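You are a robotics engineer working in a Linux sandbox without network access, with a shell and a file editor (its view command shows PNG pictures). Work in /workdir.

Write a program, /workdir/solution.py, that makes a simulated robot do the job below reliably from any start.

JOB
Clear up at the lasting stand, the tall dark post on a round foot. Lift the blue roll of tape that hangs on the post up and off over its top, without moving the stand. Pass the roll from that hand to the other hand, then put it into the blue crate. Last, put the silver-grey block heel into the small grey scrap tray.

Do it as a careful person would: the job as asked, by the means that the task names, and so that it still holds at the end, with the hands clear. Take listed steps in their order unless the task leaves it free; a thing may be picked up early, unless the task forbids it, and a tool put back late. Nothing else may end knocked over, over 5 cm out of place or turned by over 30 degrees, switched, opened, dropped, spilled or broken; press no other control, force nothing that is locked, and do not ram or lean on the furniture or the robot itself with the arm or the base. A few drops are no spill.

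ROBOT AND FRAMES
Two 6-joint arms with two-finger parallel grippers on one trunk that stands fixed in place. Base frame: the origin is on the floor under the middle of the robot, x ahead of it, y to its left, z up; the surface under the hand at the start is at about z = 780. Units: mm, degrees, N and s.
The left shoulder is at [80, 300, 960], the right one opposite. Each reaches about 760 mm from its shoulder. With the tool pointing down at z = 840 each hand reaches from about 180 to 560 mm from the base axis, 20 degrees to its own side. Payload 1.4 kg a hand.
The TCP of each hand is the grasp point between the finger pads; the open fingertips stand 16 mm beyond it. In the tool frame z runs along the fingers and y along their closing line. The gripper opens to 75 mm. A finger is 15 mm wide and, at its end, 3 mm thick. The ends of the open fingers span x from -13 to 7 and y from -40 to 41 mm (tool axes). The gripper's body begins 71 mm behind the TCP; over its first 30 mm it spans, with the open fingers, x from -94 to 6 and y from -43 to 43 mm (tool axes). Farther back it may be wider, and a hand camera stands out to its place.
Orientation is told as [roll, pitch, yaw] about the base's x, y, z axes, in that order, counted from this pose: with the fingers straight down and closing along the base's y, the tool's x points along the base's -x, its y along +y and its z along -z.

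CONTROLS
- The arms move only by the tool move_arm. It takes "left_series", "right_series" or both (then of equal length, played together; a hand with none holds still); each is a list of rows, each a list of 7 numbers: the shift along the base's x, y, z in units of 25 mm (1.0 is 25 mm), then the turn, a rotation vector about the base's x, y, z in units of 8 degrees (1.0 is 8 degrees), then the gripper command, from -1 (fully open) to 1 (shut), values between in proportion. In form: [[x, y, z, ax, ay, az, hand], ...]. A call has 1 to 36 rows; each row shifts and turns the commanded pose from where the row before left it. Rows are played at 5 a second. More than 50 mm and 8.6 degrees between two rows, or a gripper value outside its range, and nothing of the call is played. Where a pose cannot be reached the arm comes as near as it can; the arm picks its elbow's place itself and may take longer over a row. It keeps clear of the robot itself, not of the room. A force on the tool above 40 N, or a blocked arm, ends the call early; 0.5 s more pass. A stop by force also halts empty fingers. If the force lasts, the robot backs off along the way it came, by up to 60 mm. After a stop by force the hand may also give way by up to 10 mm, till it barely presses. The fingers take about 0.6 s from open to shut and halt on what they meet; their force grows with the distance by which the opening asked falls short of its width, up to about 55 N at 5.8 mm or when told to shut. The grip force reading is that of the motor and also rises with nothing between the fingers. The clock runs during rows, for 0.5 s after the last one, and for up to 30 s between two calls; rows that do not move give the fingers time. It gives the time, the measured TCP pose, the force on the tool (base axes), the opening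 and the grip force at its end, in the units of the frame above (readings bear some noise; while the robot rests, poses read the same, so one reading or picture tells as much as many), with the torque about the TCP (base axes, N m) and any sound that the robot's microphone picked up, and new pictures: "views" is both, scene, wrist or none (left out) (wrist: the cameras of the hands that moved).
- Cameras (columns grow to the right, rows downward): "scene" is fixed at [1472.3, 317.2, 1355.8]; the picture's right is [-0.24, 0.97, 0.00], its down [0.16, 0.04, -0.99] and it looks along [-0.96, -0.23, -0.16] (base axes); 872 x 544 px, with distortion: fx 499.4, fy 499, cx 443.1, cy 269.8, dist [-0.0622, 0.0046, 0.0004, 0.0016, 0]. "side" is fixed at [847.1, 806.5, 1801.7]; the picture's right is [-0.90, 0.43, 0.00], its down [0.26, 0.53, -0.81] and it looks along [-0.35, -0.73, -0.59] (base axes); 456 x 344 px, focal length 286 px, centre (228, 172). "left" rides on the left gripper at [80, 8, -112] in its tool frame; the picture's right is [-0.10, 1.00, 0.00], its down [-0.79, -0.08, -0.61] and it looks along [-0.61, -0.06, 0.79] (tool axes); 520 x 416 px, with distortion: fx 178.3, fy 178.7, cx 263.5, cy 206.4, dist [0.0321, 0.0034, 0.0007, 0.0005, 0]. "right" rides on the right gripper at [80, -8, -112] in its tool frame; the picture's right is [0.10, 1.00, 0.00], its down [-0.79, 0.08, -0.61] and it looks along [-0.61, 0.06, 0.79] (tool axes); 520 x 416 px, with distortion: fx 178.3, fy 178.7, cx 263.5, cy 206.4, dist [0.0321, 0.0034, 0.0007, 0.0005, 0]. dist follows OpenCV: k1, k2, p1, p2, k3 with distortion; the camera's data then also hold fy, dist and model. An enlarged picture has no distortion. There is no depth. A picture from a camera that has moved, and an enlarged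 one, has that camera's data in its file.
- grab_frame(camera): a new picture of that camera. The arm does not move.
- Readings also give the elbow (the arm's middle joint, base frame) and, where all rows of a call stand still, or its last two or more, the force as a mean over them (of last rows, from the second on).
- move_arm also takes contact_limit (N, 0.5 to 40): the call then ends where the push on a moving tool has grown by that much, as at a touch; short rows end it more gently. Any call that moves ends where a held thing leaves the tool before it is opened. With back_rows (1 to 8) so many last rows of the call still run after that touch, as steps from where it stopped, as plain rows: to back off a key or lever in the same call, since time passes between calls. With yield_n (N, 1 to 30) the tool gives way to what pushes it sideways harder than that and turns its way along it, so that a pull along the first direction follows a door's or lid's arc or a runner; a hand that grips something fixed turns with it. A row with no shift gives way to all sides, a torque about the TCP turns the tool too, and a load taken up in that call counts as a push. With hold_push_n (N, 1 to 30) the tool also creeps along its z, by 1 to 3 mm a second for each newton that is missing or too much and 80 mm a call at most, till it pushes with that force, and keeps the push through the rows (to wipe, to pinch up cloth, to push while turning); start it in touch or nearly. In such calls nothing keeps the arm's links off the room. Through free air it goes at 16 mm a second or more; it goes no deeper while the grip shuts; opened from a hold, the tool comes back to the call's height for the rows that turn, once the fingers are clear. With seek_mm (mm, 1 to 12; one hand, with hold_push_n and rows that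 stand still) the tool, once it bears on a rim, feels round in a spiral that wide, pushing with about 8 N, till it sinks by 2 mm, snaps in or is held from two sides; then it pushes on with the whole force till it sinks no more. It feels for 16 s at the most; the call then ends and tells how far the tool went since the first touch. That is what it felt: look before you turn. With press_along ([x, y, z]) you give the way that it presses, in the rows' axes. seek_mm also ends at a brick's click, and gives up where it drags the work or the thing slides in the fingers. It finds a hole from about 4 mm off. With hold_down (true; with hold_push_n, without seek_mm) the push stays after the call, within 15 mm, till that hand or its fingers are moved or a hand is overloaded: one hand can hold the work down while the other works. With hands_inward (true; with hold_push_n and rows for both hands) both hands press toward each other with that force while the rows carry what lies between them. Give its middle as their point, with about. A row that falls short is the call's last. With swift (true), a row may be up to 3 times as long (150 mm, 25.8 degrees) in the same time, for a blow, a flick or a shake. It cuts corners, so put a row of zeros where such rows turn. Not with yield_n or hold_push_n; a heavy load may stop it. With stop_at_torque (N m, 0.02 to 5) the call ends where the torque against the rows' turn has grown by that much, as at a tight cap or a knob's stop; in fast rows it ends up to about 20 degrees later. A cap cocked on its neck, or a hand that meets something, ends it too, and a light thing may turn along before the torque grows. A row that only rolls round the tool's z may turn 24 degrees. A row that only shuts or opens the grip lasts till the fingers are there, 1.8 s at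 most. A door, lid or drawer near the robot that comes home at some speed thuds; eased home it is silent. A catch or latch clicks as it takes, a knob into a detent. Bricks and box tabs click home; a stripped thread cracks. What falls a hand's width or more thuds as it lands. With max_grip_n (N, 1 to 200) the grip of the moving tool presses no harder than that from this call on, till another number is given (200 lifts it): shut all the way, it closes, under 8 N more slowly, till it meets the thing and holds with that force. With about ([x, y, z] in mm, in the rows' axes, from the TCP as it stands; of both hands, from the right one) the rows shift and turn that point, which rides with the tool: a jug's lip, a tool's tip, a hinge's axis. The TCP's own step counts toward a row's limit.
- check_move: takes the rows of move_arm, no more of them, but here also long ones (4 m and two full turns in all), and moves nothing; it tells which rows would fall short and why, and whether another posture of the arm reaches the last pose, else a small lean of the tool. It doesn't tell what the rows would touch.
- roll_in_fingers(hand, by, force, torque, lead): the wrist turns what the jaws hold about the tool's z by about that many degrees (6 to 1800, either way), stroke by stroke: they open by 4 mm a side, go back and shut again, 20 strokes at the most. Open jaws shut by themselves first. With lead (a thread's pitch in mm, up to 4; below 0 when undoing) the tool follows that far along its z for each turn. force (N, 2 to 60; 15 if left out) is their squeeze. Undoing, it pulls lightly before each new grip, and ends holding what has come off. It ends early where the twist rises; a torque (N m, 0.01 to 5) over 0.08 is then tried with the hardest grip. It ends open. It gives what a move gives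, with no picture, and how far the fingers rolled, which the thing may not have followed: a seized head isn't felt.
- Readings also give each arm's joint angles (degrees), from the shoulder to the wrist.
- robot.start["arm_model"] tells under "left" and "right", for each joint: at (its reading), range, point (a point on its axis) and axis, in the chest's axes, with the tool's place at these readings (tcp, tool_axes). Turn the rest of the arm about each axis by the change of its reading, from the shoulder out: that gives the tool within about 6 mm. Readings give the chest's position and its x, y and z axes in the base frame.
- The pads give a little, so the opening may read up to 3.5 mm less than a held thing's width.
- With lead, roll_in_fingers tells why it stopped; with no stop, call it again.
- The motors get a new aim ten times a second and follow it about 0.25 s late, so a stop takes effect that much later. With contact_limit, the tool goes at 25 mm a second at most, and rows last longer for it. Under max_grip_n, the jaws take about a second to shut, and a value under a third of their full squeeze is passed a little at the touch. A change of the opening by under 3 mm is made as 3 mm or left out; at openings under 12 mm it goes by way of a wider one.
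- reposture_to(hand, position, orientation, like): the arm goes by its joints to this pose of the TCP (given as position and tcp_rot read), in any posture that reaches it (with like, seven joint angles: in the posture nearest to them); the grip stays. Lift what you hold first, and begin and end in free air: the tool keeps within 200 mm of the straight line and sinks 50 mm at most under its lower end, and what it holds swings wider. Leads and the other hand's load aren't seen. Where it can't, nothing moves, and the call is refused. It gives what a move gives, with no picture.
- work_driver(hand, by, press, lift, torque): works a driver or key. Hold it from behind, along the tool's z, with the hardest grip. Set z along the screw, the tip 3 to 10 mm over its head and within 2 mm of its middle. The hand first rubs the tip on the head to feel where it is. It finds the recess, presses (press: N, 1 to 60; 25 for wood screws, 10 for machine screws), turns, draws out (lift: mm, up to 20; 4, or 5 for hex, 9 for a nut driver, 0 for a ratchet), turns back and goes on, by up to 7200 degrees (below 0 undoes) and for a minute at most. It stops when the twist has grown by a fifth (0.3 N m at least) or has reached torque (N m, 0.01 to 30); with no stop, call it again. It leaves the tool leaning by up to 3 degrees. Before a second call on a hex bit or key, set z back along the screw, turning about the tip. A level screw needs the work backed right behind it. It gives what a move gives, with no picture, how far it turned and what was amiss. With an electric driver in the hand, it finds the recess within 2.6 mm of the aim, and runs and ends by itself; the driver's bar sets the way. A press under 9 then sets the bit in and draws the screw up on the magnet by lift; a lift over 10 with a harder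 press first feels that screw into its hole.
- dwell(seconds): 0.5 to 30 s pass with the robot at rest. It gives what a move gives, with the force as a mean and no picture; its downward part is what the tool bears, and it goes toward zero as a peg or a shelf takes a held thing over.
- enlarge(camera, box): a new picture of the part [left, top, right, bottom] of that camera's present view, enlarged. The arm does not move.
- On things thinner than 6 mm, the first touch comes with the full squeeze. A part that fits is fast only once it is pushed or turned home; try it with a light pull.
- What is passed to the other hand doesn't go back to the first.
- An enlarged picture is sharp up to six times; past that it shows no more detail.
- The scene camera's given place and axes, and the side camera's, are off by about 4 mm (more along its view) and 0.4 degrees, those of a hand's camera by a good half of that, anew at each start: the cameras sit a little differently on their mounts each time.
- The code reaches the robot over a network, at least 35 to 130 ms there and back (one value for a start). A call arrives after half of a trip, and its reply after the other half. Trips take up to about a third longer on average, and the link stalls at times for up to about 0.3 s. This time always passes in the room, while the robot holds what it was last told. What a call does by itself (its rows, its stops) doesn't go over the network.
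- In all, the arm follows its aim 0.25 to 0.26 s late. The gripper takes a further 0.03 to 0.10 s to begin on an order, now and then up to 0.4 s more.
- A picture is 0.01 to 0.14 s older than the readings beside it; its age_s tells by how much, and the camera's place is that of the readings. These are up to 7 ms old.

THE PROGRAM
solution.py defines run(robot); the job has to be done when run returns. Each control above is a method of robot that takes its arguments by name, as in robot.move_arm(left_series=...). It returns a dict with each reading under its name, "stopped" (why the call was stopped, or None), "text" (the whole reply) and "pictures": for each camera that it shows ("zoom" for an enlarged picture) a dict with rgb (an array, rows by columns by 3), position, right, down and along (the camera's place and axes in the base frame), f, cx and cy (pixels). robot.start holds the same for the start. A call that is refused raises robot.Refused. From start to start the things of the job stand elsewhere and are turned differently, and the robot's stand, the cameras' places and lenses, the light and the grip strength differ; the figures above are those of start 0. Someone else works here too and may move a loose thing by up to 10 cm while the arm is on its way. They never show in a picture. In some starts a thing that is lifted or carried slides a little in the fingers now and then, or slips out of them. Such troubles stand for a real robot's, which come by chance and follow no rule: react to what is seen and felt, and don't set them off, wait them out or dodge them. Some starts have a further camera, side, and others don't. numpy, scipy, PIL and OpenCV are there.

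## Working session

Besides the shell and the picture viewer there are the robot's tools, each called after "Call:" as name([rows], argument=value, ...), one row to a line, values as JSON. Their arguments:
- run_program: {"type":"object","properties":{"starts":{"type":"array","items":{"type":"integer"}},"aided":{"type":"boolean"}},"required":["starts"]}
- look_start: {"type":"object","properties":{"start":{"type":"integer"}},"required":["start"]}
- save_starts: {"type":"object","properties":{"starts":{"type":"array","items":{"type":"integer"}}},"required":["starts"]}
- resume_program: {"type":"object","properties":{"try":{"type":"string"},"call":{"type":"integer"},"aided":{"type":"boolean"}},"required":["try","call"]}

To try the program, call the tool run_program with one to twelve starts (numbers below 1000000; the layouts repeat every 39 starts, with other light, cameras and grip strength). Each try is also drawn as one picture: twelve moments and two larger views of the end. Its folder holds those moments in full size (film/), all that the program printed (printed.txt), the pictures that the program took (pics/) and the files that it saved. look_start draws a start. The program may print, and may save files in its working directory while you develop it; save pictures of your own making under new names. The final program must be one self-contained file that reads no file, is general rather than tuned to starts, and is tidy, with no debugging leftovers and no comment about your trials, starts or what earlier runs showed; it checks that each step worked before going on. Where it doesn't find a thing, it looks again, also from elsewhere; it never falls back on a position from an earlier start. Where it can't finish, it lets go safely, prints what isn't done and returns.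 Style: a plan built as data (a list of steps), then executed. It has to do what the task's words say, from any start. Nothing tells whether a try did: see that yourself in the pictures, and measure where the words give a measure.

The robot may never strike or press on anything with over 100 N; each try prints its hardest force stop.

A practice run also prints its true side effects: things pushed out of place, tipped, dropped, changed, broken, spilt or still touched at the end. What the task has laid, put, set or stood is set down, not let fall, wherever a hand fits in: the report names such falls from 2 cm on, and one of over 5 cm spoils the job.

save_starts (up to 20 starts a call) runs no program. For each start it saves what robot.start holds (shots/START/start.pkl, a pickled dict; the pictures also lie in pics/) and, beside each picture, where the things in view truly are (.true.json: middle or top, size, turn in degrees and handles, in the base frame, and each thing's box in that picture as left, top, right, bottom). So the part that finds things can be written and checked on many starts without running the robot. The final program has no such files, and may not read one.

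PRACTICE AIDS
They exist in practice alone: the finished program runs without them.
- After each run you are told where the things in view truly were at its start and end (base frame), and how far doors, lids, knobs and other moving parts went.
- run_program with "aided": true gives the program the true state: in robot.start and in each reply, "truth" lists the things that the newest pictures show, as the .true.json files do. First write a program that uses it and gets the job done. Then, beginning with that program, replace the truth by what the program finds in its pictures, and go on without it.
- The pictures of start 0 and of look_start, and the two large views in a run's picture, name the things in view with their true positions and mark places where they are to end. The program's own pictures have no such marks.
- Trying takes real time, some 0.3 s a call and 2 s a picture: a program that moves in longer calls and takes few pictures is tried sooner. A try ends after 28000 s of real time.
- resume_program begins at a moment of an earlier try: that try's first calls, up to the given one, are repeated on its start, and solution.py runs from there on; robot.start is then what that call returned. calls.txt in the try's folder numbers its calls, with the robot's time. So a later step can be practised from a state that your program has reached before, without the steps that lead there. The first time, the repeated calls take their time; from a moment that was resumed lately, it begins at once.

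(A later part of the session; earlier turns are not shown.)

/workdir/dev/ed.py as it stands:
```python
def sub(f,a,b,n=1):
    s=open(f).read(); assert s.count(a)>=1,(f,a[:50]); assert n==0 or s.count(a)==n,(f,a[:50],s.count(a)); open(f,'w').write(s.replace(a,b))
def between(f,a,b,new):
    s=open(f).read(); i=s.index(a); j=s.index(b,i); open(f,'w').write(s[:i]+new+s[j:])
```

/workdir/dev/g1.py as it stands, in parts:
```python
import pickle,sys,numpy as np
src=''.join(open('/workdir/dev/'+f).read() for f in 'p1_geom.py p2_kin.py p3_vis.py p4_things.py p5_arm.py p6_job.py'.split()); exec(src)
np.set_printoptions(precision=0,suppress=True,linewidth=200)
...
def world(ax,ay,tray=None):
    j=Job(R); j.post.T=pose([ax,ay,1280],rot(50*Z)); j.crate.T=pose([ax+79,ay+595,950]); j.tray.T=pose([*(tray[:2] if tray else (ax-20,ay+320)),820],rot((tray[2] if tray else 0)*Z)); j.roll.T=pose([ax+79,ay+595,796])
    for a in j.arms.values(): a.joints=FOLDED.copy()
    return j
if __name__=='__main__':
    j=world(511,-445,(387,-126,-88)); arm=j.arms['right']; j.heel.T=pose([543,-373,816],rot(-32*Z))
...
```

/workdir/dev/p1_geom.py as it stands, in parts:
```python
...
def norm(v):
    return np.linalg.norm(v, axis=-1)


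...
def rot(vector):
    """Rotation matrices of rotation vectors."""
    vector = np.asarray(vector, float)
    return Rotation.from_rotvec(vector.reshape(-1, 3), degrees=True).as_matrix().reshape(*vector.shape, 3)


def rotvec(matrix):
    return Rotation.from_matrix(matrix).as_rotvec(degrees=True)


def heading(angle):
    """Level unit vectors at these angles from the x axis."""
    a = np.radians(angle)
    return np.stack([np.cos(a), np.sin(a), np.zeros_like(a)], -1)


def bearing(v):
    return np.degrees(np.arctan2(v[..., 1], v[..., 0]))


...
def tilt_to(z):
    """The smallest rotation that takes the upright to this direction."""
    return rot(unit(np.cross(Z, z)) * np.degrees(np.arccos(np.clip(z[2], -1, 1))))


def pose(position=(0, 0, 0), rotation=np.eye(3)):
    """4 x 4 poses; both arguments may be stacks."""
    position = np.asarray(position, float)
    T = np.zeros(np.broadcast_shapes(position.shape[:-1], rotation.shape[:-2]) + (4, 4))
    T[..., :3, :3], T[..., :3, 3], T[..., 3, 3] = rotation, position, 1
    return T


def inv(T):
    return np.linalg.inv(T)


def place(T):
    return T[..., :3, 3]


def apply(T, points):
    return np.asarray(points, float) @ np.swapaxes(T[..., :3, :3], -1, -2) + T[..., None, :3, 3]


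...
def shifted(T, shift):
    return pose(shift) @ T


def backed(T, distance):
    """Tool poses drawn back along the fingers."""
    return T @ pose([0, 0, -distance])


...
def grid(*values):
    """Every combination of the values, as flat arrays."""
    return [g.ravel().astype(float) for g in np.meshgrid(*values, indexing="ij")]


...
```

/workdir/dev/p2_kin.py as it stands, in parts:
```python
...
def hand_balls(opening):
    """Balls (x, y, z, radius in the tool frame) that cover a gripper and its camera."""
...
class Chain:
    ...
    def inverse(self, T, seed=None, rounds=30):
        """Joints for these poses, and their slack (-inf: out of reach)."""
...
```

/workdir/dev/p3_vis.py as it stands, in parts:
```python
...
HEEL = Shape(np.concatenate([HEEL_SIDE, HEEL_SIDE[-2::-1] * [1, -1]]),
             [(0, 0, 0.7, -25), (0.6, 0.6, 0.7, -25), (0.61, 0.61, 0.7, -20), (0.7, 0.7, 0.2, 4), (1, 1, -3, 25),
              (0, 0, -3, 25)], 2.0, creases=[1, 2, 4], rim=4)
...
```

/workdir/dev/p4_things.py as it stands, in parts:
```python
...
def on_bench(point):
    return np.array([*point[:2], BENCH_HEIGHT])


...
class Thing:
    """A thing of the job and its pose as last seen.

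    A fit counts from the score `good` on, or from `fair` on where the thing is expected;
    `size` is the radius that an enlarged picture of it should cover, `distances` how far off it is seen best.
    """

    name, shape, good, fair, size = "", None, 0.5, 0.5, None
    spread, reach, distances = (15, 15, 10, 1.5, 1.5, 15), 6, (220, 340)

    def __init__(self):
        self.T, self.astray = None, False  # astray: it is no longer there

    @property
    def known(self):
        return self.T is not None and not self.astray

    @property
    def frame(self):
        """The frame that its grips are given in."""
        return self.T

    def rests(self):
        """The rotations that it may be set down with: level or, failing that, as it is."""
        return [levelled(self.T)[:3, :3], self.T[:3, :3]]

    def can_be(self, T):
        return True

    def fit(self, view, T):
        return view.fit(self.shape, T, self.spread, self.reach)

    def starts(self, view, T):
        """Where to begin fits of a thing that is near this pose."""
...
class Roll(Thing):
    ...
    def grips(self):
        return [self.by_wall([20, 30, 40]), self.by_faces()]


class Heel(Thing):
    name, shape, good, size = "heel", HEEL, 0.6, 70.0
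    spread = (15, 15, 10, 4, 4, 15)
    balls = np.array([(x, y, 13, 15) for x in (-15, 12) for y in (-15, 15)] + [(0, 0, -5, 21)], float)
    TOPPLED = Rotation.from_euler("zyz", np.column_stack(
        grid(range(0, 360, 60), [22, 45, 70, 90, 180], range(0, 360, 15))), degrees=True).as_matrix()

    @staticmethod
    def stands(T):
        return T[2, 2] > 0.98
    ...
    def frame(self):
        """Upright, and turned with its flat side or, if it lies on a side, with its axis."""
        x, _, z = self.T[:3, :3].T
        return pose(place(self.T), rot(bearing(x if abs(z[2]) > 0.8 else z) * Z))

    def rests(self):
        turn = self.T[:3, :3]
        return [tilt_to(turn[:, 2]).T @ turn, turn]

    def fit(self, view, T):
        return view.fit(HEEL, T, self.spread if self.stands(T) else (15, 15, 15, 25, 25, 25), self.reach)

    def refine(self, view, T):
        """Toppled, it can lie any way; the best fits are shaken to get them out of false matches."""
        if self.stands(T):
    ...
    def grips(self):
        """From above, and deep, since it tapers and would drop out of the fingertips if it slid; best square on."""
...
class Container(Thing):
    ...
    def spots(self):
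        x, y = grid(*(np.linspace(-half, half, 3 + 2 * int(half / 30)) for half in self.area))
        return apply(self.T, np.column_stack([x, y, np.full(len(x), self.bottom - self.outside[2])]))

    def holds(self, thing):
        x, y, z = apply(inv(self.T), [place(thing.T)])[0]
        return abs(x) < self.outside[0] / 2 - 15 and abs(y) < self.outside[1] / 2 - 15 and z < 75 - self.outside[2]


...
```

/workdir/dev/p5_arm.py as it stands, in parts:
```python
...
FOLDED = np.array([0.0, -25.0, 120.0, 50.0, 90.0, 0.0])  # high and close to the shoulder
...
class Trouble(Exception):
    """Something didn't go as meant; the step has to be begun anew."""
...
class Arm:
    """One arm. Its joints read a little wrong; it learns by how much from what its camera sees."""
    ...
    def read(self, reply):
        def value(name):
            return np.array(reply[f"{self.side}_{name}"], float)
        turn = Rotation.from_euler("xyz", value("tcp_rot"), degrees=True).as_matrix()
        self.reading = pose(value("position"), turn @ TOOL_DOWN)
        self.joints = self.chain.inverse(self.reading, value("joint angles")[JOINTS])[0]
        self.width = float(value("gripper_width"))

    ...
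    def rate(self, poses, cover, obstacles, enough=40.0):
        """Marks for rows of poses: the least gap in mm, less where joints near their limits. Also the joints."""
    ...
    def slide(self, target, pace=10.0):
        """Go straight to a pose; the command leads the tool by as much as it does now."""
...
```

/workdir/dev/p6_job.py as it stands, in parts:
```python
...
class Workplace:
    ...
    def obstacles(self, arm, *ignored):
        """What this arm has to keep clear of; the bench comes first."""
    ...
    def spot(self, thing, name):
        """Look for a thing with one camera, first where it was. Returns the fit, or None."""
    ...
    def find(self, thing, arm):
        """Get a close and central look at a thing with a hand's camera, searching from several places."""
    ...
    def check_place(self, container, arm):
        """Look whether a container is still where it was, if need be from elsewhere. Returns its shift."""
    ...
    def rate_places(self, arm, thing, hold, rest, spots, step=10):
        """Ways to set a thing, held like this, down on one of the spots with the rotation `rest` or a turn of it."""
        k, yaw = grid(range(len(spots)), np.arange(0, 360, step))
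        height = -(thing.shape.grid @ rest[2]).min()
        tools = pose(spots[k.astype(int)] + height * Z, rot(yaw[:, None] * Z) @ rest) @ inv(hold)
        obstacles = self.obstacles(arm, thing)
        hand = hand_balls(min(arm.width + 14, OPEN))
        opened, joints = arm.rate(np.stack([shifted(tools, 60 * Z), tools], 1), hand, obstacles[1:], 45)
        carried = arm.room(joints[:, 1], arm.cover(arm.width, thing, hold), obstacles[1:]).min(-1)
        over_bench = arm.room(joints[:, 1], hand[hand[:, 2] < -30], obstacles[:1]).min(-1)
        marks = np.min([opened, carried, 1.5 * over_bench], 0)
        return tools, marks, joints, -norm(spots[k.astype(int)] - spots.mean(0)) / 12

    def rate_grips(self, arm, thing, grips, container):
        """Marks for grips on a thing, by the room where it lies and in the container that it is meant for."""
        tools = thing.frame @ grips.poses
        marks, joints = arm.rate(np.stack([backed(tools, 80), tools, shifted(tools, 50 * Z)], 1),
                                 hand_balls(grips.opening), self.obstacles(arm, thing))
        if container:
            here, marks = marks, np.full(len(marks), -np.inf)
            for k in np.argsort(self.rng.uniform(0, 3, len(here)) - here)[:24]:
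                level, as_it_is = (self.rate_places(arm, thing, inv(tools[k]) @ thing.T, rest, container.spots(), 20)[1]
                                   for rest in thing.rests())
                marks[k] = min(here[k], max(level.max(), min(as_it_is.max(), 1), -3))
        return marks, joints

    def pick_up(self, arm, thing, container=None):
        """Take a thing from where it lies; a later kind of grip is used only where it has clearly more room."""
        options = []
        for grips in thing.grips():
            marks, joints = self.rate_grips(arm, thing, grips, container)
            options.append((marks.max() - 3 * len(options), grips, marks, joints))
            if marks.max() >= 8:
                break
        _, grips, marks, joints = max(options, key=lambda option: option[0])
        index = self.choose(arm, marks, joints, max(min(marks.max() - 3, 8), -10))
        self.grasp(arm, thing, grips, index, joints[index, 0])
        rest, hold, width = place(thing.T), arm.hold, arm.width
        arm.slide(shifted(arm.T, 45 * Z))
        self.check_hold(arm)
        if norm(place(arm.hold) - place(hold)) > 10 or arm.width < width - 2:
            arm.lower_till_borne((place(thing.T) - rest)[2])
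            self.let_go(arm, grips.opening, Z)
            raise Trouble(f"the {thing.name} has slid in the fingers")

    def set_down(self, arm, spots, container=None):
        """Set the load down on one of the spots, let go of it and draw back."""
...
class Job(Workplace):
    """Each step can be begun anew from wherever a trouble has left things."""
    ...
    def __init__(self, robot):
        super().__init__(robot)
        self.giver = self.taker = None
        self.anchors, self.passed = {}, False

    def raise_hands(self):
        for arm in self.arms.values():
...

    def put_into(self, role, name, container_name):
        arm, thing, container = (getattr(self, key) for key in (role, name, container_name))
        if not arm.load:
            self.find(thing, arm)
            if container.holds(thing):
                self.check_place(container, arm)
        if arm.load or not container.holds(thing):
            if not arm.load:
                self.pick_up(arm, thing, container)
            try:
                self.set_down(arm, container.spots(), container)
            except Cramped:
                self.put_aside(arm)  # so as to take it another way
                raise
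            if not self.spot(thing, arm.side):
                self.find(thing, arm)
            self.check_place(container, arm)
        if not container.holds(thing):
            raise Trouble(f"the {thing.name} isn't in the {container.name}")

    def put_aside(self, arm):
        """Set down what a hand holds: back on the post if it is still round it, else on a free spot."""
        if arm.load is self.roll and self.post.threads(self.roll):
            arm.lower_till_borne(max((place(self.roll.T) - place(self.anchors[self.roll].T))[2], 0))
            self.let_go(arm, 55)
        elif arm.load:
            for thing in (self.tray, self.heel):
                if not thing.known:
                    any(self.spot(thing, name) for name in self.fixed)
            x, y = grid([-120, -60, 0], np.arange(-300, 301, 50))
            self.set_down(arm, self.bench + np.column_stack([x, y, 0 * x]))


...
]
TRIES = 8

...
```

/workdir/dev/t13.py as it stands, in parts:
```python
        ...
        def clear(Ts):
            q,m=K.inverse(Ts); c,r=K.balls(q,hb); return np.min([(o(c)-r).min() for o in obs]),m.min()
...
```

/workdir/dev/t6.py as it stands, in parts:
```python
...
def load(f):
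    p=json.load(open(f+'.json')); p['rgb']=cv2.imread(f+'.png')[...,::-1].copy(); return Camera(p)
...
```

View /workdir/v/a.png

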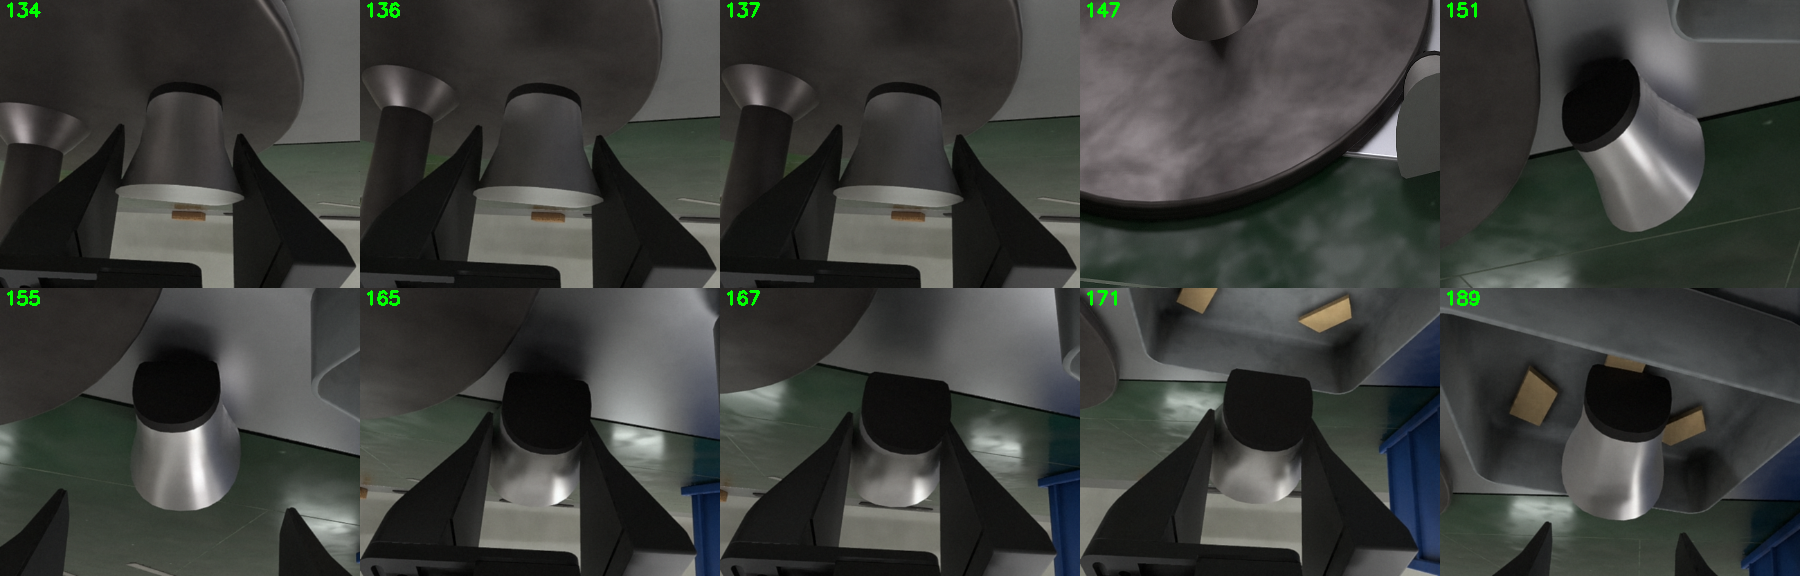

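```bash
cd /workdir/dev; export OMP_NUM_THREADS=1; cat > e6.py <<'E'
from ed import *
sub('p4_things.py','''    `size` is the radius that an enlarged picture of it should cover, `distances` how far off it is seen best.
    """

    name, shape, good, fair, size = "", None, 0.5, 0.5, None
''','''    `size` is the radius that an enlarged picture of it should cover, `distances` how far off it is seen best;
    `patience` is how often it may yet be taken anew to get it upright.
    """

    name, shape, good, fair, size, patience = "", None, 0.5, 0.5, None, 0
''')
sub('p4_things.py','''    def can_be(self, T):
        return True

''','''    def is_to_be_righted(self):
        return self.patience > 0 and self.T[2, 2] < 0.8

    def handiness(self, T, shoulder):
        """Marks for poses that it may be left in, by how well it can be taken up from them."""
        return 0.0

    def can_be(self, T):
        return True

''')
sub('p4_things.py','''name, shape, good, size = "heel", HEEL, 0.6, 70.0''','''name, shape, good, size, patience = "heel", HEEL, 0.6, 70.0, 4''')
sub('p4_things.py','''        return [tilt_to(turn[:, 2]).T @ turn, turn]

''','''        return [tilt_to(turn[:, 2]).T @ turn, turn]

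    def handiness(self, T, shoulder):
        """On its side, it can be stood up only by a hand that comes from its wide end."""
        return 40 * (T[:, :3, 2] * heading(bearing(shoulder - place(T)))).sum(-1)

''')
sub('p6_job.py','''        return tools, marks, joints, -norm(spots[k.astype(int)] - spots.mean(0)) / 12
''','''        bonus = thing.handiness(tools @ hold, arm.chain.base) - norm(spots[k.astype(int)] - spots.mean(0)) / 12
        return tools, marks, joints, bonus
''')
sub('p6_job.py','''            for k in np.argsort(self.rng.uniform(0, 3, len(here)) - here)[:24]:
''','''            order = np.argsort(self.rng.uniform(0, 3, len(here)) - here)
            steep = tools[order, :3, 2] @ thing.T[:3, :3] @ thing.rests()[0][2] < -0.55  # once the thing is upright
            for k in {*order[:24], *order[steep][:24]}:
''')
sub('p6_job.py','''        options = []
        for rest, lean in product(thing.rests(), (0, 8, -8, 16, -16)):
''','''        options, rests = [], thing.rests()[:1] if container and thing.patience > 0 else thing.rests()
        for rest, lean in product(rests, (0, 8, -8, 16, -16)):
''')
between('p6_job.py','''        if arm.load or not container.holds(thing):''','''    def put_aside''','''        if arm.load or not container.holds(thing) or thing.is_to_be_righted():
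            try:
                if not arm.load:
                    self.pick_up(arm, thing, container)
                self.set_down(arm, container.spots(), container)
            except Cramped:
                thing.patience -= 1
                self.put_aside(arm)  # so as to take it another way
                raise
            if not self.spot(thing, arm.side):
                self.find(thing, arm)
            self.check_place(container, arm)
        if not container.holds(thing):
            raise Trouble(f"the {thing.name} isn't in the {container.name}")
        if thing.is_to_be_righted():
            thing.patience -= 1
            raise Trouble(f"the {thing.name} has toppled in the {container.name}")

''')
sub('p6_job.py','TRIES = 8','TRIES = 12')
E
python3 e6.py; awk 'length>120' p*.py
cat > g7.py <<'E'
exec(open('g1.py').read().split("if __name__")[0])
import time
log=[]
def grasp(s,arm,th,grips,i,q,**k):
    T=th.frame@grips.poses[i]; arm.joints=arm.chain.inverse(T,q)[0]; arm.load,arm.hold,arm.widths,arm.width=th,inv(arm.T)@th.T,grips.widths,50.
    m,_=arm.rate(T[None,None],hand_balls(75),s.obstacles(arm,th)); log.append('g%d/p%d'%(m[0],np.degrees(np.arcsin(-T[2,0]))))
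def go(arm,q):
    arm.joints=q
    if arm.load: arm.load.T=arm.T@arm.hold
Job.grasp=grasp; Job.check_hold=lambda s,a:None; Job.check_place=lambda s,c,a:np.zeros(3); Job.find=lambda s,t,a:go(a,FOLDED); Job.spot=lambda *a:True
Job.travel=lambda s,a,q,m=0:go(a,q); Arm.slide=lambda a,T,pace=0:go(a,a.chain.inverse(T,a.q)[0]); Arm.lower_till_borne=lambda a,d:a.slide(shifted(a.T,-d*Z))
def let_go(s,arm,*a):
    h=s.heel; arm.load=None
    if h.T[2,2]>.9: h.T=pose(place(h.T),h.rests()[0])
    log.append('put(%s %d)'%('up' if h.T[2,2]>.9 else 'side',(bearing(h.T[:3,2])-bearing(arm.chain.base-place(h.T))+180)%360-180 if h.T[2,2]<.9 else 0))
Job.let_go=let_go
rng=np.random.default_rng(int(sys.argv[1]))
for n in range(int(sys.argv[2])):
    ax,ay,tr=[(511,-445,(387,-126,-88)),(611,-395,(588,-71,-164)),(561,-245,(501,64,-145)),(511,-345,(561,-28,-106)),(561,-395,(542,-106,-105))][n%5]
    j=world(ax,ay,tr); j.giver=arm=j.arms['right']; j.bench=on_bench((place(j.post.T)+place(j.crate.T))/2); log.clear(); t=time.process_time()
    yaw=rng.uniform(0,360); kind=rng.integers(4); R0=rot(yaw*Z)@[rot(81.5*Y),rot(76*Y)@rot(90*Z),rot(73*Y)@rot(180*Z),rot(180*Y)][kind]
    while True:
        p=np.array([ax-18,ay+130,0])+rng.normal(0,55,3)*[1,1,0]; r=norm(p[:2]-[ax,ay])
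        if r>60 and norm(p[:2]-tr[:2])>110: break
    inside=len(sys.argv)>3
    if inside: p=np.array([*tr[:2],0.]); r=999
    p[2]=780+4*inside+11*(r<165)-(HEEL.grid@R0[2]).min(); j.heel.T=pose(p,R0); res='FAIL'
    for k in range(TRIES):
        try: j.put_into('giver','heel','tray'); res='ok' if j.heel.T[2,2]>.9 else 'SIDE'; break
        except Trouble as e: log.append('!')
    print(res,ax,ay,(p[:2]-[ax,ay]).round(),'k%d rel%4d'%(kind,(yaw-bearing(arm.chain.base-p)+180)%360-180),' '.join(log)[:130],'%.0fs'%(time.process_time()-t),flush=True)
E
python3 g7.py 0 20
```

```text
ok 511 -445 [ 17. 136.] k2 rel  50 g15/p29 put(side 17) ! g15/p29 put(up 0) ! g19/p29 put(up 0) 23s
ok 611 -395 [ 54. 182.] k1 rel 140 g6/p39 put(side 96) ! g8/p29 put(side 6) ! g8/p29 put(up 0) ! g22/p39 put(up 0) 38s
ok 561 -245 [-87.  90.] k1 rel 137 g15/p29 put(side 85) ! g-1/p29 put(side 5) ! g4/p29 put(side 15) ! g4/p29 put(up 0) ! g12/p47 put(up 0) 52s
SIDE 511 -345 [  5. 187.] k3 rel  -2 g8/p47 put(side 164) ! g17/p29 put(side 145) ! g15/p39 put(side 77) ! g17/p29 put(side 92) ! g14/p29 put(side 84) 39s
SIDE 561 -395 [  1. 180.] k0 rel-144 g2/p39 put(side 71) ! g12/p19 put(side 1) ! g5/p39 put(side 1) ! g5/p39 put(side 1) ! 54s
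ok 511 -445 [-69. 105.] k2 rel-175 g15/p29 put(side -112) ! g15/p29 put(side -42) ! g6/p39 put(up 0) 37s
ok 611 -395 [-27. 160.] k2 rel  60 g16/p39 put(side 5) ! g7/p29 put(up 0) ! g22/p39 put(up 0) 23s
SIDE 561 -245 [-54. 123.] k1 rel -90 g15/p29 put(side -9) ! g15/p29 put(side -9) ! g15/p29 put(side -9) ! g15/p29 put(side -9) ! g15/p29 put(side -37) 56s
ok 511 -345 [ 65. 204.] k2 rel -68 g3/p39 put(side -30) ! g4/p-34 put(up 0) 23s
SIDE 561 -395 [ 81. 202.] k2 rel -49 g10/p47 put(side -2) ! g6/p19 put(side -2) ! g6/p19 put(side -2) ! g6/p19 put(side -2) ! g6/p19 put(side -9) 75s
SIDE 511 -445 [18. 59.] k3 rel -83 g19/p47 put(side -153) ! g6/p39 put(side -175) ! g18/p39 put(side -179) ! g18/p39 put(side -179) ! g18/p39 put(side 134) 40s
SIDE 611 -395 [20. 65.] k3 rel -14 g13/p55 put(side -50) ! g11/p29 put(side -30) ! g13/p29 put(side -20) ! g13/p29 put(side -20) ! g14/p39 put(side 8) 42s
SIDE 561 -245 [ 78. 103.] k3 rel -49 g19/p47 put(side -156) ! g3/p47 put(side -155) ! g7/p47 put(side -164) ! g7/p47 put(side -168) ! g7/p47 put(side -153) 40s
ok 511 -345 [ 69. 203.] k0 rel  45 g5/p39 put(up 0) ! g21/p39 put(up 0) 14s
Still running in the background as job /tmp/bash_jobs.1000/94f2859a48f8 (pid 7525).
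```

```bash
kill -- -$(cat /tmp/bash_jobs.1000/94f2859a48f8/pid) 2>/dev/null; cd /workdir/runs; for d in 012_start20 012_start28 014_start21 014_start23 014_start26 015_start29 015_start30 015_start31; do echo -n "$d: "; grep -h "<grasp HEEL\|<put_into HEEL" $d/log.txt | grep "spot<" | tail -n 3 | sed 's/.*HEEL //; s/ d \[.*//' | tr '\n' '|' | tr -s ' '; echo; done
```

```text
012_start20: 0.79 [ 492. -304.1 837.7] n [0.0, -0.0, 1.0]|0.81 [ 492.2 -306.5 837. ] n [0.0, 0.0, 1.0]|0.75 [ 496.7 -102.6 835. ] n [0.01, -0.01, 1.0]|
012_start28: 0.91 [ 535.4 -300.4 842.7] n [0.01, 0.01, 1.0]|0.78 [ 533.9 -303.5 841.8] n [0.01, -0.0, 1.0]|0.80 [ 534.1 -304.2 841.8] n [0.01, 0.0, 1.0]|
014_start21: 0.83 [ 481. -268.7 808.9] n [-0.77, -0.6, 0.19]|0.84 [ 480.6 -269.6 809.3] n [-0.77, -0.6, 0.2]|0.62 [558.3 -37.1 807.9] n [0.93, -0.34, 0.13]|
014_start23: 0.74 [ 507.9 -174.5 806.3] n [0.11, 0.99, 0.01]|0.77 [ 505.7 -173.4 807.9] n [0.08, 1.0, 0.02]|0.74 [568.6 -13.6 808.7] n [0.03, 0.96, 0.29]|
014_start26: 0.80 [ 535. -186.3 812.3] n [0.01, 0.01, 1.0]|0.82 [ 535.3 -188.8 811.5] n [0.0, 0.01, 1.0]|
015_start29: 0.79 [ 517. -221.4 814.9] n [0.0, -0.0, 1.0]|0.84 [ 516.8 -221.4 814.3] n [-0.0, -0.0, 1.0]|0.81 [479.9 21.5 811.7] n [-0.0, -0.0, 1.0]|
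015_start30: 0.79 [ 491.3 -282.4 818.7] n [0.03, -0.0, 1.0]|0.80 [ 493.7 -282.5 818.6] n [0.02, 0.0, 1.0]|0.80 [427.3 21.9 820.9] n [-0.0, -0.01, 1.0]|
015_start31: 0.75 [ 572.5 -249.3 809.4] n [0.82, -0.57, 0.09]|0.73 [ 572.2 -252.1 809.6] n [0.82, -0.57, 0.09]|0.70 [ 619.9 -105.9 806.8] n [0.96, 0.25, 0.12]|
```

```bash
cd /workdir/dev; export OMP_NUM_THREADS=1; cp old4/p*.py .; cat > e6.py <<'E'
from ed import *
sub('p4_things.py','''    def rests(self):
        """The rotations that it may be set down with: level''','''    @property
    def toppled(self):
        return False

    def handiness(self, T, shoulder):
        """Marks for poses that it may be left in, by how well it can be taken up from them."""
        return 0.0

    def rests(self):
        """The rotations that it may be set down with: level''')
sub('p4_things.py','''    def rests(self):
        turn = self.T[:3, :3]
        return [tilt_to(turn[:, 2]).T @ turn, turn]
''','''    @property
    def toppled(self):
        return self.T[2, 2] < 0.8

    def handiness(self, T, shoulder):
        """On its side, it can be stood up only by a hand that comes from its wide end."""
        return 40 * (T[:, :3, 2] * heading(bearing(shoulder - place(T)))).sum(-1)

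    def rests(self):
        """Upside down, it has to go onto its flat side before it can be brought upright."""
        turn = self.T[:3, :3]
        return [tilt_to(turn[:, 2]).T @ turn if turn[2, 2] > -0.8 else turn @ rot(-80 * Y), turn]
''')
sub('p6_job.py','''        return tools, marks, joints, -norm(spots[k.astype(int)] - spots.mean(0)) / 12
''','''        bonus = thing.handiness(tools @ hold, arm.chain.base) - norm(spots[k.astype(int)] - spots.mean(0)) / 12
        return tools, marks, joints, bonus
''')
between('p6_job.py','''        """Marks for grips on a thing''','''        if container:
            here''','''        """Marks for grips on a thing, by the room where it lies and in its container, or once it is stood up."""
        tools, hand = thing.frame @ grips.poses, hand_balls(grips.opening)
        marks, joints = arm.rate(np.stack([backed(tools, 80), tools, shifted(tools, 50 * Z)], 1),
                                 hand, self.obstacles(arm, thing))
''')
sub('p6_job.py','''min(as_it_is.max(), 1), -3))
''','''min(as_it_is.max(), 1), -3))
        elif thing.toppled:
            level, as_it_is = thing.rests()
            up = (rot(0.15 * rotvec(as_it_is @ level.T)) @ level)[2]  # it falls the last bit by itself
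            heights = apply(inv(thing.T) @ tools, hand[:, :3]) @ up - hand[:, 3] - (thing.shape.grid @ up).min()
            marks = np.minimum(marks, np.maximum(heights[:, hand[:, 2] < -30].min(1), 1))
''')
sub('p6_job.py','''        self.anchors, self.passed = {}, False
''','''        self.anchors, self.passed = {}, False
        self.patience = 5  # how often a toppled thing may yet be taken up to right it
''')
sub('p6_job.py','''    def put_into(self, role''','''    def stand_up(self, arm, thing):
        """Get a toppled thing upright again, in as many turns on a free spot as that takes."""
        while thing.toppled and self.patience:
            self.patience -= 1
            if not arm.load:
                self.pick_up(arm, thing)
            self.put_aside(arm)
            self.find(thing, arm)

    def put_into(self, role''')
sub('p6_job.py','''        if arm.load or not container.holds(thing):
''','''        self.stand_up(arm, thing)
        if arm.load or not container.holds(thing):
''')
sub('p6_job.py','''isn't in the {container.name}")
''','''isn't in the {container.name}")
        if thing.toppled and self.patience:
            raise Trouble(f"the {thing.name} has toppled in the {container.name}")
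''')
sub('p6_job.py','TRIES = 8','TRIES = 12')
E
python3 e6.py; awk 'length>120' p*.py; timeout 560 python3 g7.py 0 24
```

```text
ok 511 -445 [ 17. 136.] k2 rel  50 g15/p29 put(up 0) g15/p39 put(up 0) 4s
ok 611 -395 [ 54. 182.] k1 rel 140 g6/p39 put(side 96) g15/p29 put(side 6) g11/p47 put(up 0) g12/p47 put(up 0) 7s
ok 561 -245 [-87.  90.] k1 rel 137 g15/p29 put(side 85) g17/p39 put(up 0) g14/p47 put(up 0) 7s
ok 511 -345 [  5. 187.] k3 rel  -2 g8/p47 put(side 92) g13/p29 put(side 20) g20/p47 put(up 0) g16/p47 put(up 0) 7s
SIDE 561 -395 [  1. 180.] k0 rel-144 g2/p39 put(side 71) g14/p39 put(side 1) g5/p39 put(side 1) g5/p39 put(side 1) g5/p39 put(side 1) 13s
ok 511 -445 [-69. 105.] k2 rel-175 g12/p-9 put(up 0) g18/p29 put(up 0) 4s
ok 611 -395 [-27. 160.] k2 rel  60 g15/p29 put(up 0) g14/p47 put(up 0) 4s
ok 561 -245 [-54. 123.] k1 rel -90 g17/p39 put(up 0) g10/p47 put(up 0) 4s
ok 511 -345 [ 65. 204.] k2 rel -68 g5/p39 put(up 0) g18/p39 put(up 0) 3s
SIDE 561 -395 [ 81. 202.] k2 rel -49 g11/p39 put(side -21) g8/p39 put(side -21) g8/p39 put(side -21) g8/p39 put(side -21) g8/p39 put(side -21) 11s
ok 511 -445 [18. 59.] k3 rel -83 g19/p47 put(side -73) g21/p29 put(side -25) g3/p47 put(up 0) g16/p39 put(up 0) 8s
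ok 611 -395 [20. 65.] k3 rel -14 g13/p55 put(side 79) g9/p-34 put(up 0) g15/p47 put(up 0) 6s
SIDE 561 -245 [ 78. 103.] k3 rel -49 g19/p47 put(side -112) g14/p39 put(side -52) g9/p55 put(side -3) g6/p55 put(side -3) g6/p55 put(side -3) g7/p47 put(side 5) 18s
ok 511 -345 [ 69. 203.] k0 rel  45 g5/p39 put(up 0) g21/p39 put(up 0) 4s
ok 561 -395 [ 20. 185.] k2 rel-151 g3/p39 put(side -15) g14/p19 put(side -5) g11/p47 put(up 0) g5/p39 put(up 0) 15s
ok 511 -445 [ 14. 230.] k2 rel -10 g17/p47 put(up 0) g17/p29 put(up 0) 3s
ok 611 -395 [-53. 109.] k0 rel 159 g14/p39 put(side 89) g10/p-19 put(up 0) g14/p47 put(up 0) 6s
ok 561 -245 [ 17. 162.] k1 rel  53 g11/p29 put(side -11) g7/p47 put(up 0) g8/p47 put(up 0) 7s
ok 511 -345 [-34. 217.] k2 rel 131 g12/p-9 put(up 0) g19/p47 put(up 0) 4s
SIDE 561 -395 [-50.  56.] k3 rel 169 g3/p29 put(side -177) g2/p39 put(side 162) g8/p39 put(side 168) g8/p39 put(side 171) g8/p39 put(side 173) 11s
ok 511 -445 [-27.  71.] k0 rel 118 g13/p29 put(side 96) g10/p-19 put(up 0) g21/p39 put(up 0) 6s
SIDE 611 -395 [-57. 164.] k3 rel 147 g7/p39 put(side 141) g14/p-19 put(side 114) g16/p29 put(side 14) g10/p55 put(side 4) g10/p55 put(side 4) g13/p29 put(side 2) 18s
SIDE 561 -245 [-12. 126.] k3 rel 169 g18/p39 put(side -177) g0/p47 put(side 176) g2/p47 put(side -168) g5/p47 put(side -171) g5/p47 put(side -173) g5/p47 put(side -148 20s
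ok 511 -345 [-60. 208.] k2 rel 131 g12/p-9 put(up 0) g20/p39 put(up 0) 4s
```

```bash
cd /workdir; md5sum solution.py dev/old4/final.py; wc -l dev/p*.py; cat dev/build.sh; ls
```

```text
b002083e1bfd579e111030783fb09454  solution.py
b002083e1bfd579e111030783fb09454  dev/old4/final.py
  160 dev/p1_geom.py
  129 dev/p2_kin.py
  272 dev/p3_vis.py
  271 dev/p4_things.py
  195 dev/p5_arm.py
  609 dev/p6_job.py
 1636 total
#!/bin/bash
cd /workdir/dev
cat p1_geom.py p2_kin.py p3_vis.py p4_things.py p5_arm.py p6_job.py > ../solution.py
if [ "$1" != final ]; then echo "MODE='$1'; WHERE='$2'" >> ../solution.py; cat hooks.py >> ../solution.py; fi
python3 -m py_compile ../solution.py && wc -l ../solution.py
__pycache__
dev
mont.py
pics
runs
shots
solution.py
start0
summ.py
v
```

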